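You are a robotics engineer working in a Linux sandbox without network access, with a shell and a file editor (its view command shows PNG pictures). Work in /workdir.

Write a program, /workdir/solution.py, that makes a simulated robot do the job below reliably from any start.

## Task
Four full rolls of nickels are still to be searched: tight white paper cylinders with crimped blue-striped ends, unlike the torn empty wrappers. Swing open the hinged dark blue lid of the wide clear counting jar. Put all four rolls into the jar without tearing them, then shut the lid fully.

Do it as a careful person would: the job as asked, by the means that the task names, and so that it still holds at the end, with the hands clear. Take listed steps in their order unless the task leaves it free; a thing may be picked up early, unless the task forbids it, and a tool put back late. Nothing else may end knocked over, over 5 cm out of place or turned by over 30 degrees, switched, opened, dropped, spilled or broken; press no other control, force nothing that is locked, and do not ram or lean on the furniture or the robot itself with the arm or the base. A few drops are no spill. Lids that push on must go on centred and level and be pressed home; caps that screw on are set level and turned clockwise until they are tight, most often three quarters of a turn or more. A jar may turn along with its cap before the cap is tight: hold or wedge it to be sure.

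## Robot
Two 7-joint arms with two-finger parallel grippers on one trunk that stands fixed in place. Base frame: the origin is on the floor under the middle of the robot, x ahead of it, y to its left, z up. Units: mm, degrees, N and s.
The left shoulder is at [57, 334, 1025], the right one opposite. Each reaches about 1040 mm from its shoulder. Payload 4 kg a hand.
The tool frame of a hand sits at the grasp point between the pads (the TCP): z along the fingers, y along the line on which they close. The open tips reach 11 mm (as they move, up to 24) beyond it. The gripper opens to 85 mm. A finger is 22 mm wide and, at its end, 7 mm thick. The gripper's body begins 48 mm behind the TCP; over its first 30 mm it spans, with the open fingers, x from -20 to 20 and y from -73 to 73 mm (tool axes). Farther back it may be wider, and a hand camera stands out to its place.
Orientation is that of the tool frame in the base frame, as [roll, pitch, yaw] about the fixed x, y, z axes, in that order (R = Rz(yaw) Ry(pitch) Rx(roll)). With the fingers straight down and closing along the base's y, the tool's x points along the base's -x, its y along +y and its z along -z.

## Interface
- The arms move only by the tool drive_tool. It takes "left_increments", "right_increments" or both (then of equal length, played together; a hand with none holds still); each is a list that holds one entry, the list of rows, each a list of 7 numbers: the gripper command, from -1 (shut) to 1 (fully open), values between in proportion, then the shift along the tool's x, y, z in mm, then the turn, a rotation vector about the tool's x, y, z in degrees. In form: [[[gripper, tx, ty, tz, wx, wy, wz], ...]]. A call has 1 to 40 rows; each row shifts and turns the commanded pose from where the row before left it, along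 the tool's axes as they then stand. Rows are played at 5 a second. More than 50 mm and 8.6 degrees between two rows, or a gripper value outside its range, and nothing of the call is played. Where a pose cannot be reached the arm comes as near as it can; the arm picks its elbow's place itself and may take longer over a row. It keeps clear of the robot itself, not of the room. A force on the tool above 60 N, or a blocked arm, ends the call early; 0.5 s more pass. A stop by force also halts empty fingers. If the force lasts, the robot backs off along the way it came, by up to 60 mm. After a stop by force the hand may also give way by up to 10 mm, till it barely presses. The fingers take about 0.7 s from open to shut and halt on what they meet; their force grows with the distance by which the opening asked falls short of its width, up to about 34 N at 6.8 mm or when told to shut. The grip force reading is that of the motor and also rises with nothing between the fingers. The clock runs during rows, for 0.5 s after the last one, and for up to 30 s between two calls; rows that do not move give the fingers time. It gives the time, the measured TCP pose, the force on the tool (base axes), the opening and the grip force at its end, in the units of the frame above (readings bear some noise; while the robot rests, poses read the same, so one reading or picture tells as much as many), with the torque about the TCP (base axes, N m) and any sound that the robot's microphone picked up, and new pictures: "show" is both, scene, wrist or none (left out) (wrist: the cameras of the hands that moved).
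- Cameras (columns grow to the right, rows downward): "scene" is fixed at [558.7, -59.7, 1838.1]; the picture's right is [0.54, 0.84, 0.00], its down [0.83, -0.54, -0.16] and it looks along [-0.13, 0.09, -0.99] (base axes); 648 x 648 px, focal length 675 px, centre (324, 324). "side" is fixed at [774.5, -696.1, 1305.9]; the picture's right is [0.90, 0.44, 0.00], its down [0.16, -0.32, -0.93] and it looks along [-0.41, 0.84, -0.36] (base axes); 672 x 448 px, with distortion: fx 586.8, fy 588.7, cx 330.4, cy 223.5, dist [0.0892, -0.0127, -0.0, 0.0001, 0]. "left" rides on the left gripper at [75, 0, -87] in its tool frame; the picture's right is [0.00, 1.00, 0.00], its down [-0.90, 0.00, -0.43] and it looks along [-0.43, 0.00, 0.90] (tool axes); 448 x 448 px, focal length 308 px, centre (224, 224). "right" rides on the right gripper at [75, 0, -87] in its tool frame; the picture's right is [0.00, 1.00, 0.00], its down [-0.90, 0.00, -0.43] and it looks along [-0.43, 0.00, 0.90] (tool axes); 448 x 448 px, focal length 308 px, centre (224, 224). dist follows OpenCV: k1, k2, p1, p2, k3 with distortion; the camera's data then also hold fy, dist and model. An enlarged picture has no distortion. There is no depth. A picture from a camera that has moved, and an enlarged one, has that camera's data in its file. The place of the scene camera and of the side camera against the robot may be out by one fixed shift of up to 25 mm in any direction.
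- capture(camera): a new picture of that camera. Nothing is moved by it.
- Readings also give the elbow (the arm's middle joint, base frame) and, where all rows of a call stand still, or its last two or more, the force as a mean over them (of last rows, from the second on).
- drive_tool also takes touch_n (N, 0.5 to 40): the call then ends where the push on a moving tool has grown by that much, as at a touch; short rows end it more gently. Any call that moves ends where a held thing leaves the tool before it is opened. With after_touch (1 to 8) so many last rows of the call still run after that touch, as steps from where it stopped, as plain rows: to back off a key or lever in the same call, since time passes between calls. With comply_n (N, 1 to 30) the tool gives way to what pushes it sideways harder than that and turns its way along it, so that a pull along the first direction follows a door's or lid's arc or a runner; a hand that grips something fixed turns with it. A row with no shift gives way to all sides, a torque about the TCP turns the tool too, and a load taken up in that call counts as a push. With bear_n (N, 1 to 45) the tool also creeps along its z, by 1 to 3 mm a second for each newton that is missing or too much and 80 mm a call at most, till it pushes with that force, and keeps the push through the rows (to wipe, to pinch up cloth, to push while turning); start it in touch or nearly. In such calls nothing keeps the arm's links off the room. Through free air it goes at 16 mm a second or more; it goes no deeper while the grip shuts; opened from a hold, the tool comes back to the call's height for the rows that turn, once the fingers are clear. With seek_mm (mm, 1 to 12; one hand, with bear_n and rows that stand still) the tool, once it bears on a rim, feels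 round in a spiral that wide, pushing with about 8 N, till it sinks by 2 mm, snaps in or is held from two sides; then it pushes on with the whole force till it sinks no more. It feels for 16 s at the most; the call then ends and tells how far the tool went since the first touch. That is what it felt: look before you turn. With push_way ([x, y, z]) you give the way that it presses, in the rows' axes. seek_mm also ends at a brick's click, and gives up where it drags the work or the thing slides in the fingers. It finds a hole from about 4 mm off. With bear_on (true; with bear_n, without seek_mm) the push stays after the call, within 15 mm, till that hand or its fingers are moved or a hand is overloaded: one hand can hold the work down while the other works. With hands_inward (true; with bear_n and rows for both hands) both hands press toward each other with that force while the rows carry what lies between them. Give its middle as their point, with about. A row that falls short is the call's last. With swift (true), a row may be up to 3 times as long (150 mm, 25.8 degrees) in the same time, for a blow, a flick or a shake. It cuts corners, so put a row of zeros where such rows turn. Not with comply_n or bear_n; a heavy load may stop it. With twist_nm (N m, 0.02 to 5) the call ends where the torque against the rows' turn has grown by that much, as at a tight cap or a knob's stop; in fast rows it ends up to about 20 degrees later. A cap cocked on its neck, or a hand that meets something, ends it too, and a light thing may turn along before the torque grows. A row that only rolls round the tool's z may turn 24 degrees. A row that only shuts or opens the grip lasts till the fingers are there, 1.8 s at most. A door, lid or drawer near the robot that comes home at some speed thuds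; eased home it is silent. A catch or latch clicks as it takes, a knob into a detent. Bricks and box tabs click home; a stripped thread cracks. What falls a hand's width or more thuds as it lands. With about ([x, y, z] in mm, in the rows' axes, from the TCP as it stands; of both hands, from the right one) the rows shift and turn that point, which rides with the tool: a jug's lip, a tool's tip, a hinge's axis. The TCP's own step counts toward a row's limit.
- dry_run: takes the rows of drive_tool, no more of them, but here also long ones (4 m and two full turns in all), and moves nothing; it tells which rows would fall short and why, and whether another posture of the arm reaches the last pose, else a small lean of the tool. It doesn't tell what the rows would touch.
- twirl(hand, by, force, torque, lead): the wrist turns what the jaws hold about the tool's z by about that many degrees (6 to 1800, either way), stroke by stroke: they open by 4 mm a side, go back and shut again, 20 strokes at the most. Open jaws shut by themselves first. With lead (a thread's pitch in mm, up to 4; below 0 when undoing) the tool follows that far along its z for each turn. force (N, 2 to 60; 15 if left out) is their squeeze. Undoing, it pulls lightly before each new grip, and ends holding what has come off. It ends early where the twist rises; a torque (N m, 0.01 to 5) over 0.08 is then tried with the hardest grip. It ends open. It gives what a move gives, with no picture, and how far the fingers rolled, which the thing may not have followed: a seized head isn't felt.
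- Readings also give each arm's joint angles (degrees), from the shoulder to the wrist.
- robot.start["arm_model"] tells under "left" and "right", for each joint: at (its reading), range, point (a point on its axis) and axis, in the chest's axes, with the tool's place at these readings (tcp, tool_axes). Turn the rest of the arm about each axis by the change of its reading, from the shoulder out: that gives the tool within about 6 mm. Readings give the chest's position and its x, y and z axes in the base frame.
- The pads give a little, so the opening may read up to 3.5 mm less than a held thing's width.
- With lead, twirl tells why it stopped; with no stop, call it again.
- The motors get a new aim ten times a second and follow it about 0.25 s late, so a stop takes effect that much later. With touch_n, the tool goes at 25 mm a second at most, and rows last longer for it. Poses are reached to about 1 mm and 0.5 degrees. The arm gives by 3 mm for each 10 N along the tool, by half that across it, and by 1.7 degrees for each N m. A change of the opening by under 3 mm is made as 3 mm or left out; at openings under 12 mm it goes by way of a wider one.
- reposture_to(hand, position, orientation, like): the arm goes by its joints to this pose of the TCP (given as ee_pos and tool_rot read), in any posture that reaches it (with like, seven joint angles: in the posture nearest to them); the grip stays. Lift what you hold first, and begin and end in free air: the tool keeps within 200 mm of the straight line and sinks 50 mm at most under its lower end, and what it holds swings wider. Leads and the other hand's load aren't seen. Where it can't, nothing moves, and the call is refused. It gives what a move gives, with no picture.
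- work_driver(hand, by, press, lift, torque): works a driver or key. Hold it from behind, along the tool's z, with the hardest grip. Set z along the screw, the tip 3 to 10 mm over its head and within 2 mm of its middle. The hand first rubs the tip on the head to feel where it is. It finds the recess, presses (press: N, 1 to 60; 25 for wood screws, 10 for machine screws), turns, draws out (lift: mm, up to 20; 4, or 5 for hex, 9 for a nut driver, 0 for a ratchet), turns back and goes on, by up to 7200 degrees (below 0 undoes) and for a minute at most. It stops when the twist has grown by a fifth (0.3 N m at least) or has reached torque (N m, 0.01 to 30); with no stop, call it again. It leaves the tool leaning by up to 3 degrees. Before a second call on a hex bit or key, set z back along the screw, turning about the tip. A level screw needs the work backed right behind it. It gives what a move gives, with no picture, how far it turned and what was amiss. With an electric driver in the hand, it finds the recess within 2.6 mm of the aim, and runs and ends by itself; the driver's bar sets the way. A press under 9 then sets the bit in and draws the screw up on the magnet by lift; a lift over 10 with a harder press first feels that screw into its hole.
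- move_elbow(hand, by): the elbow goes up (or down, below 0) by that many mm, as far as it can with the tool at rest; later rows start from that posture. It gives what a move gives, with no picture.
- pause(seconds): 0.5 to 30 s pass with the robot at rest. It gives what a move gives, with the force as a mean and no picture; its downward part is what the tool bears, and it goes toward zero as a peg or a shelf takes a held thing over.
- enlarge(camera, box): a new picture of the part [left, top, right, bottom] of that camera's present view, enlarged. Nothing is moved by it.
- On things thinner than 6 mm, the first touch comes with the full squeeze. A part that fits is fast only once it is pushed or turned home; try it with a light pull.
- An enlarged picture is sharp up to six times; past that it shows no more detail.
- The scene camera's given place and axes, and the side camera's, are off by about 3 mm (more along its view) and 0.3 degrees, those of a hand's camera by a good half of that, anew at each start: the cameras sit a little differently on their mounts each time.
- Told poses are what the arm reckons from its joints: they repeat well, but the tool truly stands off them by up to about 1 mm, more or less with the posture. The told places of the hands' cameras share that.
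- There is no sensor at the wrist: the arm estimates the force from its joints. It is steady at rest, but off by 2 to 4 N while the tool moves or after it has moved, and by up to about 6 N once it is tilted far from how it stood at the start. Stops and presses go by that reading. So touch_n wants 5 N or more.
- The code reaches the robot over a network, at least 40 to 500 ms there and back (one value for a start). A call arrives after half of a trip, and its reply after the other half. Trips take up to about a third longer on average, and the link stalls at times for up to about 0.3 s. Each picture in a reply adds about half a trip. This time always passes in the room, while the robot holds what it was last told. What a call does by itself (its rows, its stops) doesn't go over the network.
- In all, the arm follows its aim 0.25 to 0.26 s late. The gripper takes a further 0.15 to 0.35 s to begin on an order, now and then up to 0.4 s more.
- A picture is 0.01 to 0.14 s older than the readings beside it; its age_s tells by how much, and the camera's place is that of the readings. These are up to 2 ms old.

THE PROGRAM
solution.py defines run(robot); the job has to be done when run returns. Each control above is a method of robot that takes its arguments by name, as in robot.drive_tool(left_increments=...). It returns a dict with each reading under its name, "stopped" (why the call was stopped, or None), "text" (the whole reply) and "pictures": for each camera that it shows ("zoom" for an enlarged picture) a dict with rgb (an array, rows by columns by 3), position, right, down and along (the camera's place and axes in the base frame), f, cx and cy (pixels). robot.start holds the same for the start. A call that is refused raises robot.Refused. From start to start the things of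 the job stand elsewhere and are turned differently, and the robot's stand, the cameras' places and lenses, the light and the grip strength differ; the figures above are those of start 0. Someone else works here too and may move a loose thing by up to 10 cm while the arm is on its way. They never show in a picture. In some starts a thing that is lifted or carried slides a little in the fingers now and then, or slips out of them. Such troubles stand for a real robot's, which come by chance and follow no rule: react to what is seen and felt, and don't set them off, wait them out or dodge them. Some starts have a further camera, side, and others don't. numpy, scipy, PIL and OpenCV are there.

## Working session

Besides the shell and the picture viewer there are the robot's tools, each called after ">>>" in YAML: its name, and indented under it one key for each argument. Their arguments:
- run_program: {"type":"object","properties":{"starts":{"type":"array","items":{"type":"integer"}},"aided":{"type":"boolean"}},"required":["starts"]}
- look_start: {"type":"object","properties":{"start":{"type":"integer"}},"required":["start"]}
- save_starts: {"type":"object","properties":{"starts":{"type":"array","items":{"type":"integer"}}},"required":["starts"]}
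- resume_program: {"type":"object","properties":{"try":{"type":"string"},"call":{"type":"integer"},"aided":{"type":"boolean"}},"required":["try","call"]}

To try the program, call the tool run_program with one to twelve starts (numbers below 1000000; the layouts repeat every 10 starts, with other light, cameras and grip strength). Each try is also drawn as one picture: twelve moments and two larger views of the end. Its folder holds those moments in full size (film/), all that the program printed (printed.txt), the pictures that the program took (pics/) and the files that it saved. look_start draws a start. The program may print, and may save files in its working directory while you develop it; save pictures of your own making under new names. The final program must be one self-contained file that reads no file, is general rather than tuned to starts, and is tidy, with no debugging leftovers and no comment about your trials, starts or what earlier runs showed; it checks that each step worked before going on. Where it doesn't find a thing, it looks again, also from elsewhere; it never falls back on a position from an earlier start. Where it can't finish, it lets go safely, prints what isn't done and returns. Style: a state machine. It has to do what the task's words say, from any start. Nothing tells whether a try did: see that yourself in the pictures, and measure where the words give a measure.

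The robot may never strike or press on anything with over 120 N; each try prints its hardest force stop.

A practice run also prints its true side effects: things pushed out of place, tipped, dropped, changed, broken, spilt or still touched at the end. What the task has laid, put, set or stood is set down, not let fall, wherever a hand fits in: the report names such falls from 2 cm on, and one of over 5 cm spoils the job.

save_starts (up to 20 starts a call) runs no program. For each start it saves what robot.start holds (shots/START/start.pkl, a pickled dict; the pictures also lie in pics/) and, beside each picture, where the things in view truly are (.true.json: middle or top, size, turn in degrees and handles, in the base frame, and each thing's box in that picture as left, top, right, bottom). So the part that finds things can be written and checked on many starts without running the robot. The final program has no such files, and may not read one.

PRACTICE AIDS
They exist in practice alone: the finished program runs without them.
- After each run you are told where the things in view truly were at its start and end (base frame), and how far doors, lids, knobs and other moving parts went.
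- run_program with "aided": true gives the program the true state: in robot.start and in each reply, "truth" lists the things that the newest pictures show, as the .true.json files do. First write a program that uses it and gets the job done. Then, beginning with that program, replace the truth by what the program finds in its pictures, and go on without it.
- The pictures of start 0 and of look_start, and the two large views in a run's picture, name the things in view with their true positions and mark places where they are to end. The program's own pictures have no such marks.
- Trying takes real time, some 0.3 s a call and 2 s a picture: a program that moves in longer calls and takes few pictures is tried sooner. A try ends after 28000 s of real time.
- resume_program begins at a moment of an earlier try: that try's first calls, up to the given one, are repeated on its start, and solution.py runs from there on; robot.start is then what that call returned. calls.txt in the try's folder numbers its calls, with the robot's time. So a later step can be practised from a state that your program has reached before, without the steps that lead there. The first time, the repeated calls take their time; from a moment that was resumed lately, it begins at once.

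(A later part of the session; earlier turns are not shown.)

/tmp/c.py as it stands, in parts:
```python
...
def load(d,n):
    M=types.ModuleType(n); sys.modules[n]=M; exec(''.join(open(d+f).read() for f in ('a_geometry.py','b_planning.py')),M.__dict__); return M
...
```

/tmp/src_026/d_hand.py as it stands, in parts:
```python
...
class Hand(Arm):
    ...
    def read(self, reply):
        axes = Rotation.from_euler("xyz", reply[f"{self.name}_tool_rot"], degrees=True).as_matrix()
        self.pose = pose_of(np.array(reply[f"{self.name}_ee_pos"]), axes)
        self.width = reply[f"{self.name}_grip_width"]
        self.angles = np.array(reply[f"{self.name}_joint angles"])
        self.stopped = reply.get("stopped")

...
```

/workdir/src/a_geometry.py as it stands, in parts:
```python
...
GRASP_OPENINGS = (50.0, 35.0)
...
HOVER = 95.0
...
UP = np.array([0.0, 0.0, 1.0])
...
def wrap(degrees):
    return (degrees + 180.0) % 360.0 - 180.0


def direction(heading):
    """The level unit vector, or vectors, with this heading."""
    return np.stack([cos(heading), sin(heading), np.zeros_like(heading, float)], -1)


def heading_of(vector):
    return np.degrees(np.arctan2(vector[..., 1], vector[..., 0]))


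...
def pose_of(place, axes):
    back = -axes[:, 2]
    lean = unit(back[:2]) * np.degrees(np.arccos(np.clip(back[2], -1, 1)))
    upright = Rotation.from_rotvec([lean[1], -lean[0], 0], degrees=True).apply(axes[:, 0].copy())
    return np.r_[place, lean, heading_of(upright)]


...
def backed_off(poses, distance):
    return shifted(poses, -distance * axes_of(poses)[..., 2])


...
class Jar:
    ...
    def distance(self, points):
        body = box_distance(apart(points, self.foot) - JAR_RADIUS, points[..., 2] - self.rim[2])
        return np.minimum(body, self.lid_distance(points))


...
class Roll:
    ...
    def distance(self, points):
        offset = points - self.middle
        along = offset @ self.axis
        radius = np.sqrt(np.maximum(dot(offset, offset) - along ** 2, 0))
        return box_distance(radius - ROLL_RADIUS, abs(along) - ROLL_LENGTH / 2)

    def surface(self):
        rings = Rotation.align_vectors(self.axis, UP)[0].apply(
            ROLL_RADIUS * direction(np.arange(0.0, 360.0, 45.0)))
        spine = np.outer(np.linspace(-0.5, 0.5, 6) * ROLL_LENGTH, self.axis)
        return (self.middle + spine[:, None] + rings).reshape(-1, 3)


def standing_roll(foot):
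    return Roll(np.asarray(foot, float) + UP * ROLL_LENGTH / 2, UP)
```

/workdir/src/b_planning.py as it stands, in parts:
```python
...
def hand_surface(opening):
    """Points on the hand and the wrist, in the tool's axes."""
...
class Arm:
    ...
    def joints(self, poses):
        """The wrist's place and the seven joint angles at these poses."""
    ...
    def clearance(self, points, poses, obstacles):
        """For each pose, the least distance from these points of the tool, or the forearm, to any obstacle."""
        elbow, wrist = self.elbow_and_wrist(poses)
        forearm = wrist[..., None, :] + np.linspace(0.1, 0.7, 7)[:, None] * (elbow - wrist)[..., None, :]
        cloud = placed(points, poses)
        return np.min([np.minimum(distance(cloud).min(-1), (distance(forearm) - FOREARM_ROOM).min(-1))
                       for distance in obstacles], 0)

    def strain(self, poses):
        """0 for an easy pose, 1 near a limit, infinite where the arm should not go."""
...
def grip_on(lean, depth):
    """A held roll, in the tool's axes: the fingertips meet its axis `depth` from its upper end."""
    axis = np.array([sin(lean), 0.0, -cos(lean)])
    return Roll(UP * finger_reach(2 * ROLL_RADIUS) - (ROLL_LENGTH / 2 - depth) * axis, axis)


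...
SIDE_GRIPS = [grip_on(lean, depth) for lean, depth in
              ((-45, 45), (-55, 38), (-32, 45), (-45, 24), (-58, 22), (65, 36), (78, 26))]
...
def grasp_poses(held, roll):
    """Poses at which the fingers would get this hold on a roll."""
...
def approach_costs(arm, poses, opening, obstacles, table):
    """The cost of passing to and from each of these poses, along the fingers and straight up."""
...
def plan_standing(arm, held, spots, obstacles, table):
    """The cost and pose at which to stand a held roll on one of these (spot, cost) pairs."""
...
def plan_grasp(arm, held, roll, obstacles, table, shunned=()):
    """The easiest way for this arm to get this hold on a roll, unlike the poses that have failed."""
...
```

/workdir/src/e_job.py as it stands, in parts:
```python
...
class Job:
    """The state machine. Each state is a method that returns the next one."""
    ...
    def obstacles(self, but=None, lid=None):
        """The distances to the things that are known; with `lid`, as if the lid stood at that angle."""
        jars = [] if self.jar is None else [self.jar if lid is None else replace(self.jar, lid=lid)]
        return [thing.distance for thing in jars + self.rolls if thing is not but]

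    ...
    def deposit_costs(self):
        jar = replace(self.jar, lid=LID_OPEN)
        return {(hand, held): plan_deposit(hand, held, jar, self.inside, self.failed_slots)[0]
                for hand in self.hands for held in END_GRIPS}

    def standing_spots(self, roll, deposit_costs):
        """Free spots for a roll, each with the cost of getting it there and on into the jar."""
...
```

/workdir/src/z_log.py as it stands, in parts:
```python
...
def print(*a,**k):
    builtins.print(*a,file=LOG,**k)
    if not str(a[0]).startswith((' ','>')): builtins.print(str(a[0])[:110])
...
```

```bash
cd /workdir; ls runs/029_start107 runs/029_start107/film; cat runs/029_start107/printed.txt; cut -c1-160 runs/029_start107/calls.txt | sed -n 1,400p | awk 'NR>95' | head -150; cat src/z_log.py
```

```text
runs/029_start107:
calls.txt
film
film.png
pics
printed.txt
solution.py

runs/029_start107/film:
00_0s.png
01_25s.png
02_50s.png
03_74s.png
04_101s.png
05_133s.png
06_183s.png
07_228s.png
08_289s.png
09_370s.png
10_460s.png
11_559s.png
put_in_jar: the roll slipped out of the left hand
stand_up: the roll slipped out of the left hand
take_roll: neither hand can take the roll to the jar
take_roll: neither hand can take the roll to the jar
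take_roll: neither hand can take the roll to the jar
take_roll: neither hand can take the roll to the jar
take_roll: neither hand can take the roll to the jar
take_roll: neither hand can take the roll to the jar
take_roll: neither hand can take the roll to the jar
take_roll: neither hand can take the roll to the jar
take_roll: neither hand can take the roll to the jar
take_roll: neither hand can take the roll to the jar
take_roll: neither hand can take the roll to the jar
take_roll: neither hand can take the roll to the jar
take_roll: neither hand can take the roll to the jar
Not done: 3 of 4 rolls are known to be in the jar, and its lid is not shut.
96 171.3 s drive_tool
97 175.9 s drive_tool
98 176.0 s capture
99 176.2 s dry_run
100 183.1 s drive_tool
101 184.5 s drive_tool
102 187.1 s drive_tool
103 188.3 s drive_tool
104 191.6 s drive_tool
105 191.7 s capture
106 192.7 s capture
107 192.8 s enlarge
108 196.0 s drive_tool
109 197.2 s drive_tool
110 197.3 s capture
111 197.5 s enlarge
112 202.2 s drive_tool
113 203.4 s drive_tool
114 203.5 s capture
115 203.7 s enlarge
116 204.1 s dry_run
117 206.1 s drive_tool
118 209.1 s drive_tool
119 210.4 s drive_tool
120 212.5 s drive_tool
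121 214.7 s drive_tool
122 215.9 s drive_tool
123 219.8 s drive_tool
124 221.0 s drive_tool
125 227.8 s drive_tool
126 229.0 s drive_tool
127 233.5 s drive_tool
128 234.7 s drive_tool
129 234.8 s capture
130 235.8 s capture
131 236.0 s enlarge
132 239.3 s drive_tool
133 240.5 s drive_tool
134 240.6 s capture
135 240.8 s enlarge
136 246.1 s drive_tool
137 247.3 s drive_tool
138 251.7 s drive_tool
139 252.9 s drive_tool
140 253.1 s capture
141 254.1 s capture
142 254.2 s enlarge
143 257.2 s drive_tool
144 258.4 s drive_tool
145 258.5 s capture
146 258.7 s enlarge
147 264.1 s drive_tool
148 265.4 s drive_tool
149 269.8 s drive_tool
150 271.0 s drive_tool
151 271.1 s capture
152 272.2 s capture
153 272.4 s enlarge
154 275.9 s drive_tool
155 277.2 s drive_tool
156 277.3 s capture
157 277.4 s enlarge
158 282.1 s drive_tool
159 283.3 s drive_tool
160 288.7 s drive_tool
161 289.9 s drive_tool
162 290.1 s capture
163 290.2 s enlarge
164 290.7 s dry_run
165 292.7 s drive_tool
166 293.9 s drive_tool
167 296.9 s drive_tool
168 298.1 s drive_tool
169 300.3 s drive_tool
170 302.5 s drive_tool
171 309.6 s drive_tool
172 310.9 s drive_tool
173 316.4 s drive_tool
174 318.0 s drive_tool
175 320.4 s drive_tool
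176 326.4 s drive_tool
177 327.6 s drive_tool
178 327.7 s capture
179 327.9 s enlarge
180 330.8 s drive_tool
181 330.9 s capture
182 331.1 s enlarge
183 331.8 s dry_run
184 333.8 s drive_tool
185 335.0 s drive_tool
186 338.4 s drive_tool
187 340.5 s drive_tool
188 342.7 s drive_tool
189 351.2 s drive_tool
190 352.5 s drive_tool
191 352.6 s capture
192 352.8 s dry_run
193 354.1 s drive_tool
194 360.9 s drive_tool
195 362.3 s drive_tool
196 364.9 s drive_tool
197 366.1 s drive_tool
198 368.6 s drive_tool
199 369.8 s drive_tool
200 369.9 s capture
201 371.0 s capture
202 371.1 s enlarge
203 375.1 s drive_tool
204 376.3 s drive_tool
205 376.4 s capture
206 376.6 s enlarge
207 382.3 s drive_tool
208 383.5 s drive_tool
209 387.3 s drive_tool
210 388.6 s drive_tool
211 388.7 s capture
212 389.7 s capture
213 389.9 s enlarge
214 392.9 s drive_tool
215 394.1 s drive_tool
216 394.2 s capture
217 394.4 s enlarge
218 400.3 s drive_tool
219 401.5 s drive_tool
220 405.4 s drive_tool
221 406.6 s drive_tool
222 406.7 s capture
223 407.8 s capture
224 408.0 s enlarge
225 411.0 s drive_tool
226 412.2 s drive_tool
227 412.3 s capture
228 412.5 s enlarge
229 418.5 s drive_tool
230 419.7 s drive_tool
231 423.5 s drive_tool
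232 424.7 s drive_tool
233 424.9 s capture
234 425.9 s capture
235 426.1 s enlarge
236 429.1 s drive_tool
237 430.3 s drive_tool
238 430.4 s capture
239 430.6 s enlarge
240 436.5 s drive_tool
241 437.7 s drive_tool
242 441.6 s drive_tool
243 442.8 s drive_tool
244 442.9 s capture
245 444.0 s capture


import pickle,builtins,inspect,time
LOG=open('log.txt','w',buffering=1)
np.set_printoptions(suppress=True,precision=1,linewidth=200)
def print(*a,**k):
    builtins.print(*a,file=LOG,**k)
    if not str(a[0]).startswith((' ','>')): builtins.print(str(a[0])[:110])
class Proxy:
    def __init__(s, r): s.r=r; s.start=r.start; s.Refused=r.Refused; s.n=0; s.truth=[]; s.clock=0; s.seen={}
    def __getattr__(s, k):
        f=getattr(s.r,k)
        def g(**a):
            r=f(**a); s.n+=1; s.clock=r.get('clock',s.clock)
            for p in r.get('pictures',{}).values(): p['truth']=r.get('truth'); p['call']=s.n; s.truth=r.get('truth') or []
            if 'heard' in r['text']: print('   HEARD', s.n, r['text'][r['text'].find('heard'):][:60].split('\n')[0])
            if k=='drive_tool' and JOB.jar is not None:
                h=JOB.hand; ax=Rotation.from_euler("xyz", r[h.name+"_tool_rot"], degrees=True).as_matrix(); ps=pose_of(np.array(r[h.name+"_ee_pos"]),ax)
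                e,w=h.elbow_and_wrist(ps); e2=np.array(r[h.name+'_elbow']); t=np.linspace(0,1,15)[:,None]
                g=[min(d(w+t*(x-w)).min() for d in JOB.obstacles())-48 for x in (e,e2)]
                if min(g)<45 or e2[2]<e[2]-120: print('   FORE',s.n,np.round(g),e2-e)
            if r.get('stopped'): print('   STOP', s.n, r['stopped'])
            if 'out of reach' in r['text']: print('   REACH', s.n)
            if k=='dry_run' and 'fall short' in r['text']: print('   DRY', s.n, r['text'][:200])
            return r
        return g
_V=View
class View(_V):
    def __init__(s,p,offset=(0,0,0)):
        super().__init__(p,offset)
        h=JOB.hand
        pickle.dump(dict(p,rgb=cv2.imencode('.png',np.asarray(p['rgb'])[...,::-1])[1],offset=np.array(offset),tag=JOB.tag,hand=h.name,pose=h.pose,width=h.width,held=None if h.held is None else (h.held.middle,h.held.axis)),open('view_%03d_%s.pkl'%(p['call'],JOB.tag),'wb'))
def tr(n): return [t for t in JOB.robot.truth if t['name']==n]
def logged(name):
    f=getattr(Job,name)
    def g(self,*a):
        self.tag=name; t0=time.process_time()
        h=self.hand; print('>',name,self.robot.n,round(self.robot.clock),h.name[0],'dev',round(abs(h.angles-h.joints(h.pose)[1]).max()),h.angles.round().astype(int).tolist() if h.twisted else '')
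        r=f(self,*a)
        if name=='inspect_jar' and self.jar is not None:
            j=self.jar; J=tr('counting jar')
            print('   jar',j.foot,round(j.heading,1),round(j.lid,1),'in',len(self.inside),self.count,*(['err',j.foot+65*UP-J[0]['centre'],'tilt',J[0]['tilt'],[t['tilt'] for t in tr('nickel roll') if apart(t['centre'],j.foot)<55]] if J else []))
        if name in('find_rolls','inspect_roll'): print('   rolls',[(r.middle.round().tolist()[:2],'S' if r.stands else 'L') for r in self.rolls])
        if time.process_time()-t0>8: print('   cpu',round(time.process_time()-t0))
        return r
    g.__name__=name; setattr(Job,name,g)
for n in 'get_ready find_jar inspect_jar find_rolls open_lid shut_lid choose_roll inspect_roll take_roll stand_up put_in_jar recover withdraw'.split(): logged(n)
_c=Job.checked
def checked(self,passed,place):
    r=_c(self,passed,place)
    if not passed: print('   CHECK failed',place,'goes on' if r else '')
    return r
Job.checked=checked
_g=Job.choose_grasp
def choose_grasp(self,roll):
    g=_g(self,roll); print('   grasp',g.arm.name,(END_GRIPS+SIDE_GRIPS).index(g.held),g.pose,g.opening,round(g.cost,1)); return g
Job.choose_grasp=choose_grasp
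def run(robot):
    global JOB
    JOB=Job(Proxy(robot)); JOB.run()
```

View /workdir/runs/029_start107/film.png

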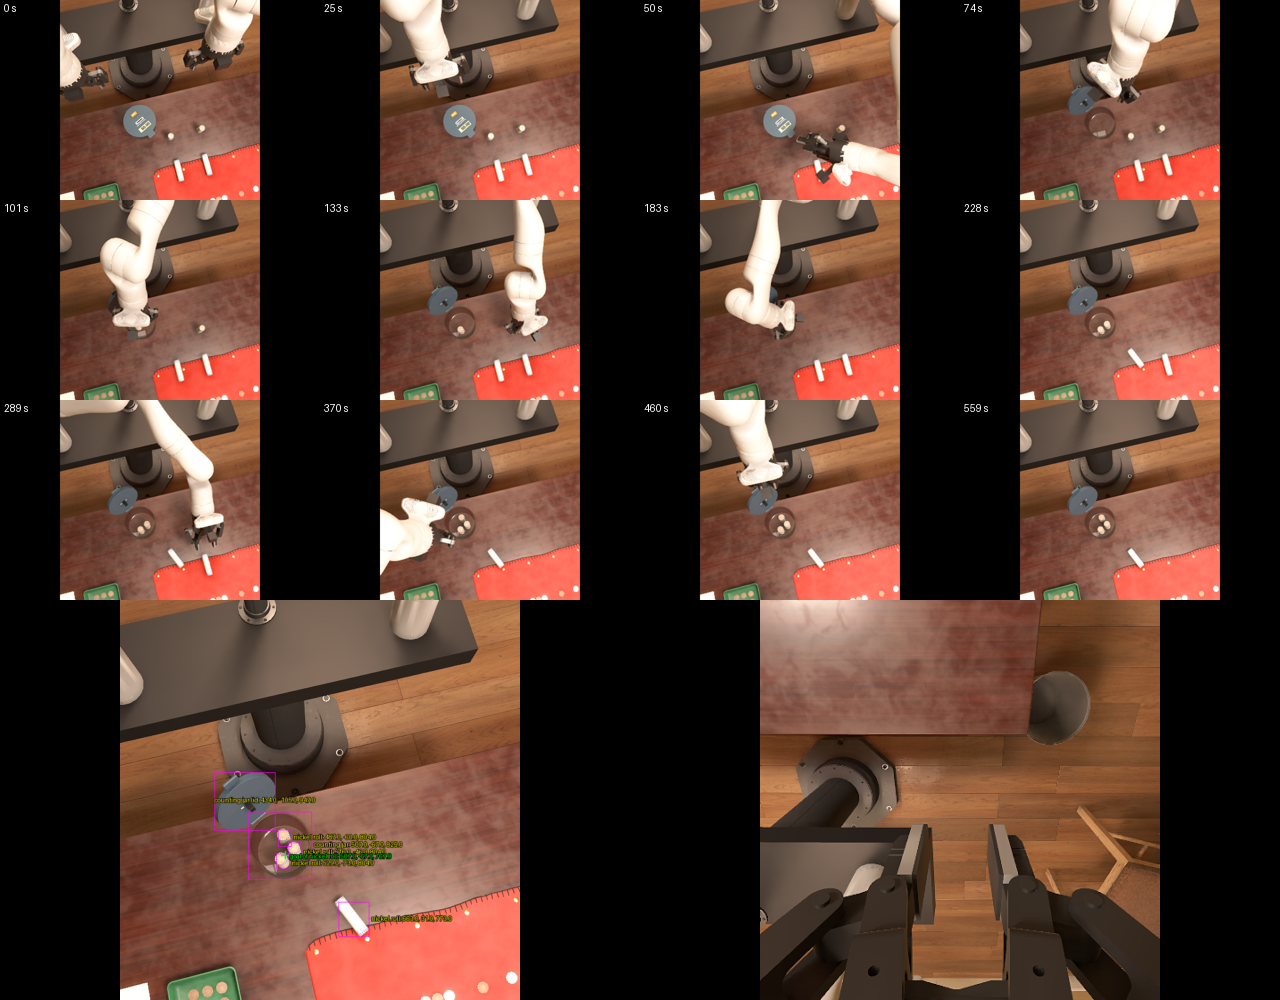

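```bash
cd /workdir; cat t17.py; echo ------; cat t16.py; cat /tmp/ed.py; ls shots | head -80 | tr '\n' ' '
```

```text
exec(open('t16.py').read().split("seed=int")[0])
starts=[pickle.load(open(f,'rb')) for f in sorted(glob.glob('shots/*/start.pkl'))[:10]]
class R: pass
for bx,by,foot,hd in ((480,-20,[469,-149],283),(530,80,[454,3],221)):
    r=R(); r.start=starts[0]; job=Job(r); job.table=760.
    rolls=[Roll(np.array([bx+130,by+1,773.]),direction(0.)),Roll(np.array([bx+135,by+111,773.]),direction(0.))]
    jar=Jar(np.r_[foot,760.],hd,110.); job.jar=jar; job.rolls=rolls
    job.spots=[np.array([bx+62.,by+d,760.]) for d in range(-40,130,20)]+[np.array([bx,by+120,760.])]
    for h in job.hands: h.pose=h.rest.copy(); h.opening=h.width=50.
    dc=job.deposit_costs(); print(list(dc.values()))
    for roll in rolls:
        obst=job.obstacles(but=roll)
        spots=job.standing_spots(roll,dc); print([(s,round(c,1)) for s,c in spots])
        for h in job.hands:
            for i,held in enumerate(SIDE_GRIPS):
                g=plan_grasp(h,held,roll,obst,760.)
                P=grasp_poses(held,roll)
                path=np.stack([backed_off(P,d) for d in (0,20,40,65,HOVER)],1)
                print(h.name,i,round(g.cost,1),'stand',round(plan_standing(h,held,spots,obst,760.)[0],1),'strain',h.strain(path).max(1).round(1).tolist(),'clear',clearance(hand_surface(35),path,obst).min(1))
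------
"""offline: the state machine's planning on random layouts with the model's reach"""
import sys,pickle,glob,time
import numpy as np
src=''.join(open('/workdir/src/'+f).read() for f in 'a_geometry.py b_planning.py c_view.py c_jar.py c_rolls.py d_hand.py e_job.py'.split())
import types
M=types.ModuleType('M'); sys.modules['M']=M; exec(compile(src,'M','exec'),M.__dict__)
from M import *
np.set_printoptions(suppress=True,precision=0)
seed=int(sys.argv[1]); rng=np.random.default_rng(seed)
starts=[pickle.load(open(f,'rb')) for f in sorted(glob.glob('shots/*/start.pkl'))[:10]]
class R: Refused=KeyError
out=[]; FA=[]
def follow(h,poses,openings=None,**o):
    poses=np.asarray(poses)
    w,j=h.joints(poses); el=h.shoulder+h.upper*(sin(j[:,1])[:,None]*direction(h.sense*j[:,0])+cos(j[:,1])[:,None]*UP)
    seg=w[:,None]+np.linspace(0,1,12)[:,None]*(el-w)[:,None]
    FA.append(min(d(seg).min() for d in job.obstacles())-50)
    if FA[-1]<20: out.append('(F%.0f)'%FA[-1])
    h.pose=poses[-1].copy(); h.pose[5]=wrap(h.pose[5])
    if 'touch_n' in o and o['touch_n']==6.0: h.pose[2]+=10
    if openings is not None: h.opening=float(np.broadcast_to(openings,len(poses))[-1])
    h.width=max(h.opening,22.) if h.opening==HOLD_OPENING else h.opening; h.angles=h.joints(h.pose)[1]
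    return True
Hand.follow=follow; Hand.rehearse=lambda h,*p:None
def unwind(h): out.append('UNWIND'); h.pose=h.rest.copy(); h.angles=h.joints(h.pose)[1]
Hand.unwind=unwind
class J(Job):
    def hand_view(s,*a): return None
    def jar_in_place(s): return True
    def sight_roll(s,v,r): return s.roll
    def inspect_jar(s):
        if not s.look_at(s.jar.rim,320.): out.append('NOLOOK')
        return s.decide
    def find_rolls(s): s.searched=True; return s.decide
    def get_ready(s): return s.inspect_jar
    def choose_swing(s):
        w=Job.choose_swing(s); out.append(('shut' if s.jar.is_open else 'open')+w.arm.name[0]); return w
    def choose_grasp(s,r):
        g=Job.choose_grasp(s,r); out.append('%s%d:%.0f'%(g.arm.name[0],(END_GRIPS+SIDE_GRIPS).index(g.held),g.cost)); return g
    def travel(s,h,p,o=None):
        try: Job.travel(s,h,p,o)
        except Setback:
            out.append('\n   %s %s -> %s strain %.1f %.1f clear %s\n'%(h.name,h.pose,p,h.strain(h.pose),h.strain(p),h.clearance(h.surface,np.array([h.pose,p]),s.obstacles()))); raise
def release(h,o):
    if h.held is not None and apart(h.carried().middle,job.jar.foot)<50: job.inside.append(standing_roll(np.r_[h.carried().middle[:2],764.]))
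    h.grip(o); h.held=None
Hand.release=release
_pr=M.plan_route; RT=[]
def pr(arm,a,b,pts,ob):
    t=time.time(); r=_pr(arm,a,b,pts,ob); t=time.time()-t
    if r is not None:
        g=arm.clearance(pts,in_steps(r,6,3),ob); e=min(g[0],g[-1],22)
        if g.min()<e-5: out.append('(gap %.0f/%.0f)'%(g.min(),e))
    RT.append(t); return r
M.plan_route=pr
M.print=lambda t: out.append('['+t[:60]+']' if not t.startswith('Done') else 'ok')
fixed=[(480,-20,[469,-149],283),(530,80,[454,3],221),(530,80,[467,-92],271)] if seed==0 else [(580,80,[448,-128],175),(530,-20,[444,-138],108),(530,30,[456,-255],349),(480,30,[408,-87],276),(530,-20,[455,-235],237),(580,30,[487,-32],75),(530,-20,[520,-187],40),(580,30,[507,-67],28),(530,30,[536,-218],83),(530,80,[488,-19],124)] if seed==3 else [(530,-20,[450,-115],-125),(580,30,[530,-113],-96),(580,-20,[485,-125],-102),(580,30,[563,-91],-114),(580,-20,[445,-75],-159),(480,30,[402,-51],-194),(580,80,[452,-4],-210),(530,80,[467,-92],271),(480,30,[489,-99],-57)] if seed==4 else []
for it in range(int(sys.argv[2])):
    r=R(); r.start=starts[it%10]; job=J(r); job.table=760.; job.offsets.update(left=0,right=0)
    bx=rng.choice([480,530,580]); by=rng.choice([-20,30,80])
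    while True:
        foot=np.array([bx+rng.uniform(-150,20),by+rng.uniform(-300,-50),760.])
        if foot[0]>395 and 103<apart(foot,[bx,by])<(160 if seed%2==0 else 999): break
    hd=rng.uniform(0,360) if seed%2 else heading_of(foot-[bx,by,0])+rng.uniform(-70,50)
    if it<len(fixed): bx,by,foot,hd=fixed[it]; foot=np.r_[foot,760.]
    job.rolls=[standing_roll([bx,by,760]),standing_roll([bx,by+120,760]),Roll(np.array([bx+130,by+1,773.]),direction(0.)),Roll(np.array([bx+135,by+111,773.]),direction(0.))]
    job.jar=Jar(foot,hd,0.)
    job.spots=[np.array([bx+62.,by+d,760.]) for d in range(-40,130,20)]
    for h in job.hands: h.opening=h.width=85.; h.pose=h.rest.copy(); h.angles=h.joints(h.pose)[1]
    out.clear(); t0=time.time(); job.run()
    print(bx,by,foot[:2],round(hd),*out,'%.0fs routes %.0f max %.0f'%(time.time()-t0,sum(RT),max(RT)),'fore %.0f'%min(FA),flush=True); RT.clear(); FA.clear()
def sub(f,a,b):
    p='/workdir/src/'+f; s=open(p).read(); assert s.count(a)==1,(f,a,s.count(a)); open(p,'w').write(s.replace(a,b))
0 1 10 11 12 13 14 15 16 17 18 19 2 3 4 5 6 7 8 9 
```

```bash
cd /workdir; cat > t19.py <<'EOF'
import sys; sys.argv=['x','1','0']
exec(open('t16.py').read().split("seed=int")[0])
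starts=[pickle.load(open(f,'rb')) for f in sorted(glob.glob('shots/*/start.pkl'))[:10]]
class R: pass
r=R(); r.start=pickle.load(open('shots/7/start.pkl','rb')); job=Job(r); job.table=760.
roll=Roll(np.array([663,31,773.]),direction(24.))
job.jar=Jar(np.r_[507,-67,760.],28,110.); job.rolls=[roll]
job.inside=[standing_roll([x,y,764]) for x,y in ((487,-60),(529,-73),(516,-46))]
bx,by=580,30
job.spots=[np.array([bx+62.,by+d,760.]) for d in range(-40,130,20)]+[np.array([bx,by+120,760.]),np.array([bx,by,760.])]
for h in job.hands: h.pose=h.rest.copy(); h.opening=h.width=50.
dc=job.deposit_costs(); print(list(dc.values()))
obst=job.obstacles(but=roll)
spots=job.standing_spots(roll,dc); print([(s,round(c,1)) for s,c in spots])
np.set_printoptions(suppress=True,precision=1,linewidth=200)
for h in job.hands:
    for i,held in enumerate(SIDE_GRIPS):
        g=plan_grasp(h,held,roll,obst,760.)
        P=grasp_poses(held,roll)
        path=np.stack([backed_off(P,d) for d in (0,20,40,65,HOVER)],1)
        print(h.name,i,round(g.cost,1),'stand',round(plan_standing(h,held,spots,obst,760.)[0],1),'strain',h.strain(path).max(1).round(1).tolist(),'clear',h.clearance(hand_surface(35),path,obst).min(1), P[:,3:].round().tolist(), h.joints(P)[1].round().astype(int).tolist())
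EOF
python t19.py
```

```text
[np.float64(2.985695950444482), np.float64(2.7662450841204818), np.float64(2.7662450841204818), np.float64(2.7662450841204818)]
[(array([642.,  30., 760.]), np.float64(2.9)), (array([642.,  90., 760.]), np.float64(3.1)), (array([580.,  30., 760.]), np.float64(3.2)), (array([642., 150., 760.]), np.float64(3.4)), (array([580., 150., 760.]), np.float64(3.5))]
right 0 inf stand 2.9 strain [inf, inf] clear [ 35.7 -24.7] [[41.0, 18.0, -156.0], [-41.0, -18.0, 24.0]] [[29, 91, 0, 0, -5, 134, 173], [34, 51, 0, 101, 156, 18, -165]]
right 1 inf stand 3.1 strain [inf, inf] clear [ 44.1 -10.8] [[32.0, 14.0, -156.0], [-32.0, -14.0, 24.0]] [[29, 89, 0, 0, -4, 126, 173], [34, 50, 0, 93, 63, 6, -71]]
right 2 inf stand 2.9 strain [inf, inf] clear [  1.7 -58.5] [[53.0, 24.0, -156.0], [-53.0, -24.0, 24.0]] [[29, 94, 0, 0, -7, 143, 172], [35, 57, 0, 109, 166, 44, -176]]
right 3 inf stand 2.9 strain [inf, inf] clear [ 36.1 -36.6] [[41.0, 18.0, -156.0], [-41.0, -18.0, 24.0]] [[29, 91, 0, 0, -5, 134, 173], [35, 50, 0, 105, 158, 21, -167]]
right 4 inf stand 2.9 strain [inf, inf] clear [ 48.  -12.2] [[29.0, 13.0, -156.0], [-29.0, -13.0, 24.0]] [[29, 88, 0, 0, -3, 124, 173], [34, 49, 0, 93, 37, 8, -45]]
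right 5 inf stand 2.9 strain [inf, 1.4] clear [ 45.6 -22.2] [[23.0, 10.0, 24.0], [-23.0, -10.0, -156.0]] [[30, 87, 0, 0, -3, 118, -7], [33, 51, 0, 81, 9, 23, 163]]
right 6 inf stand 3.3 strain [inf, inf] clear [36.6 -4.6] [[11.0, 5.0, 24.0], [-11.0, -5.0, -156.0]] [[30, 84, 0, 0, -1, 107, -6], [32, 56, 0, 64, 2, 48, 171]]
left 0 inf stand 2.9 strain [inf, 0.0] clear [114.8 -24.7] [[41.0, 18.0, -156.0], [-41.0, -18.0, 24.0]] [[14, 91, 0, 0, -31, 123, 133], [45, 57, 0, 83, 69, 45, -123]]
left 1 inf stand 3.1 strain [inf, 0.0] clear [113.1 -10.8] [[32.0, 14.0, -156.0], [-32.0, -14.0, 24.0]] [[16, 88, 0, 0, -24, 118, 134], [41, 55, 0, 79, 51, 42, -103]]
left 2 inf stand 2.9 strain [inf, 0.2] clear [116.9 -55.4] [[53.0, 24.0, -156.0], [-53.0, -24.0, 24.0]] [[12, 95, 0, 0, -41, 130, 130], [50, 63, 0, 85, 85, 55, -142]]
left 3 inf stand 2.9 strain [inf, 0.0] clear [135.8 -36.6] [[41.0, 18.0, -156.0], [-41.0, -18.0, 24.0]] [[13, 91, 0, 0, -31, 123, 133], [47, 57, 0, 85, 69, 46, -125]]
left 4 inf stand 2.9 strain [inf, 0.0] clear [121.3 -12.2] [[29.0, 13.0, -156.0], [-29.0, -13.0, 24.0]] [[16, 88, 0, 0, -22, 116, 135], [42, 54, 0, 79, 46, 42, -99]]
left 5 inf stand 2.9 strain [inf, 0.0] clear [121.3 -22.2] [[23.0, 10.0, 24.0], [-23.0, -10.0, -156.0]] [[18, 86, 0, 0, -18, 112, -46], [37, 55, 0, 73, 32, 44, 97]]
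left 6 inf stand 3.5 strain [inf, 0.0] clear [110.5  -4.6] [[11.0, 5.0, 24.0], [-11.0, -5.0, -156.0]] [[21, 80, 0, 10, -9, 99, -46], [32, 56, 0, 63, 12, 54, 117]]
```

```bash
cd /workdir; nproc; cat > t20.py <<'EOF'
import sys; N=int(sys.argv[2]); SEED=int(sys.argv[1]); sys.argv=['x','1','0']
exec(open('t16.py').read().split("seed=int")[0])
starts=[pickle.load(open(f,'rb')) for f in sorted(glob.glob('shots/*/start.pkl'))[:10]]
class R: pass
rng=np.random.default_rng(SEED)
L=[(580,80,[448,-128],175),(530,-20,[444,-138],108),(530,30,[456,-255],349),(480,30,[408,-87],276),(530,-20,[455,-235],237),(580,30,[487,-32],75),(530,-20,[520,-187],40),(580,30,[507,-67],28),(530,30,[536,-218],83),(530,80,[488,-19],124)]
def tilted(held,roll,tilts):
    P=[]
    for sense in (1,-1):
        ax=Rotation.align_vectors([sense*roll.axis,UP],[held.axis,-UP],weights=[np.inf,1])[0]
        for t in tilts:
            a=(Rotation.from_rotvec(t*roll.axis,degrees=True)*ax).as_matrix()
            P.append(pose_of(roll.middle+UP-a@held.middle,a))
    return np.array(P)
rows=[]
for it in range(N):
    r=R(); r.start=starts[it%10]; job=Job(r); job.table=760.
    bx,by,foot,hd=L[rng.integers(10)]; jar=job.jar=Jar(np.r_[foot,760.],hd,110.)
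    while True:
        d=rng.uniform(66,260); b=rng.uniform(0,360)
        roll=Roll(jar.foot+d*direction(b)+12.5*UP,direction(rng.uniform(0,180)))
        if roll.middle[0]>350 and jar.distance(roll.surface()).min()>0: break
    for h in job.hands: h.pose=h.rest.copy(); h.opening=h.width=50.
    res=[]
    for lid in (110.,0.):
        ob=[replace(jar,lid=lid).distance]
        c0=min(plan_grasp(h,g,roll,ob,760.).cost for h in job.hands for g in SIDE_GRIPS)
        cs=[c0]
        for tilts in ((0,),(0,-20,20),(0,-30,30,-15,15)):
            cs.append(min(approach_costs(h,tilted(grip_on(90,dp),roll,tilts),o,ob,760.).min() for h in job.hands for dp in (39.5,18) for o in GRASP_OPENINGS))
        res+=cs
    rows.append([d,b,jar.distance(roll.surface()).min(),*roll.middle[:2],wrap(2*(heading_of(roll.axis)-b))/2]+res)
np.save('/tmp/mc%d.npy'%SEED,np.array(rows))
EOF
for s in 1 2; do python t20.py $s 400 & done; wait
python - <<'EOF'
import numpy as np
np.set_printoptions(suppress=True,precision=1,linewidth=200)
A=np.vstack([np.load('/tmp/mc%d.npy'%s) for s in (1,2)])
F=np.isfinite(A[:,6:]); now=F[:,0]|F[:,4]
for lo,hi in ((0,10),(10,25),(25,50),(50,90),(90,140),(140,300),(0,300)):
    m=(A[:,2]>=lo)&(A[:,2]<hi)
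    print(lo,hi,m.sum(),'open %.2f now %.2f'%(F[m,0].mean(),now[m].mean()),*['%.2f'%(now|F[:,k]|F[:,k+4])[m].mean() for k in (1,2,3)])
print(A[~(now|F[:,2]|F[:,6]),:6])
EOF
```

```text
2
0 10 63 open 0.70 now 0.75 0.75 0.78 0.81
10 25 77 open 0.84 now 0.92 0.94 0.96 1.00
25 50 132 open 0.95 now 0.98 0.99 1.00 1.00
50 90 173 open 0.96 now 0.97 1.00 1.00 1.00
90 140 220 open 0.97 now 1.00 1.00 1.00 1.00
140 300 135 open 0.96 now 0.97 0.99 0.99 0.99
0 300 800 open 0.93 now 0.96 0.97 0.98 0.98
[[  78.1  230.9   10.6  486.7 -278.6  -77.4]
 [  70.2  297.4    1.2  480.3 -190.3   73.7]
 [ 253.4  357.3  157.5  773.1 -199.1   10.4]
 [  73.6   48.1    6.7  569.1 -132.2  -83. ]
 [  73.6  184.6    6.6  446.7 -192.8  -81.4]
 [  73.2  276.7    6.4  528.5 -259.7  -81.7]
 [  71.5  311.8    2.1  495.7 -181.3  -72.5]
 [  72.9  153.9    0.4  470.6 -185.9  -65.9]
 [  74.2  229.3    7.2  471.6 -243.2   83.3]
 [  69.9  299.9    2.8  442.8 -147.6   78. ]
 [  70.8   17.5    3.8  587.5 -165.7  -79.2]
 [  74.7  236.6    8.2  366.9 -149.4   85.8]
 [  82.3  316.4   15.3  546.5  -88.8  -82.9]
 [  80.8   81.    12.7  548.7 -138.2  -77.6]
 [  70.   126.     1.6  402.9  -81.4  -75.3]
 [  70.6  229.4    3.9  398.1 -191.6  -84.4]
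 [  76.4  125.5    9.9  403.7  -65.8   84.3]
 [  67.2  270.1    0.3  455.1 -302.2  -82.8]]
```

```bash
cd /workdir; python - <<'EOF'
import glob,re,numpy as np
for f in sorted(glob.glob('runs/*/log.txt')):
    L=open(f).read().split('\n'); jar=None; prev=[]
    for i,l in enumerate(L):
        m=re.match(r'\s+jar \[\s*([-\d.]+)\s+([-\d.]+)',l)
        if m: jar=np.array([float(m[1]),float(m[2])])
        if l.strip().startswith('rolls'):
            try: prev=eval(l.strip()[6:])
            except: pass
        if 'slipped' in l and not l.startswith(' '):
            nxt=[x for x in L[i:i+40] if x.strip().startswith('rolls')][:2]
            try: n=eval(nxt[-1].strip()[6:])
            except: n=[]
            new=[(p,s,int(np.hypot(*(np.array(p)-jar)))) for p,s in n if all(np.hypot(*(np.array(p)-q))>8 for q,_ in prev)]
            print(f[5:-8],l[:12],new)
EOF
```

```text
015_start22 take_roll: t []
015_start23 take_roll: t [([525.0, 113.0], 'S', 232)]
015_start25 put_in_jar:  []
015_start26 stand_up: th [([577.0, 89.0], 'L', 282)]
015_start29 take_roll: t []
015_start31 stand_up: th [([608.0, 39.0], 'S', 241)]
018_start26 put_in_jar:  [([496.0, -90.0], 'S', 101)]
018_start26 inspect_jar: [([496.0, -90.0], 'S', 99)]
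018_start34 take_roll: t []
018_start35 take_roll: t []
018_start35 put_in_jar:  []
018_start35 inspect_jar: [([649.0, 95.0], 'S', 205)]
021_start43 stand_up: th [([598.0, -0.0], 'L', 210)]
021_start43 take_roll: t [([544.0, -7.0], 'S', 159)]
021_start44 take_roll: t [([665.0, 89.0], 'L', 384), ([660.0, -22.0], 'L', 294)]
021_start47 take_roll: t []
022_start47 take_roll: t [([646.0, 15.0], 'S', 163)]
026_start46 take_roll: t []
026_start52 take_roll: t [([596.0, 143.0], 'S', 422)]
026_start54 take_roll: t []
026_start54 take_roll: t [([590.0, 89.0], 'S', 349)]
027_start3 stand_up: th [([523.0, 133.0], 'S', 249)]
028_start7 stand_up: th [([652.0, 115.0], 'S', 232)]
028_start9 take_roll: t []
```

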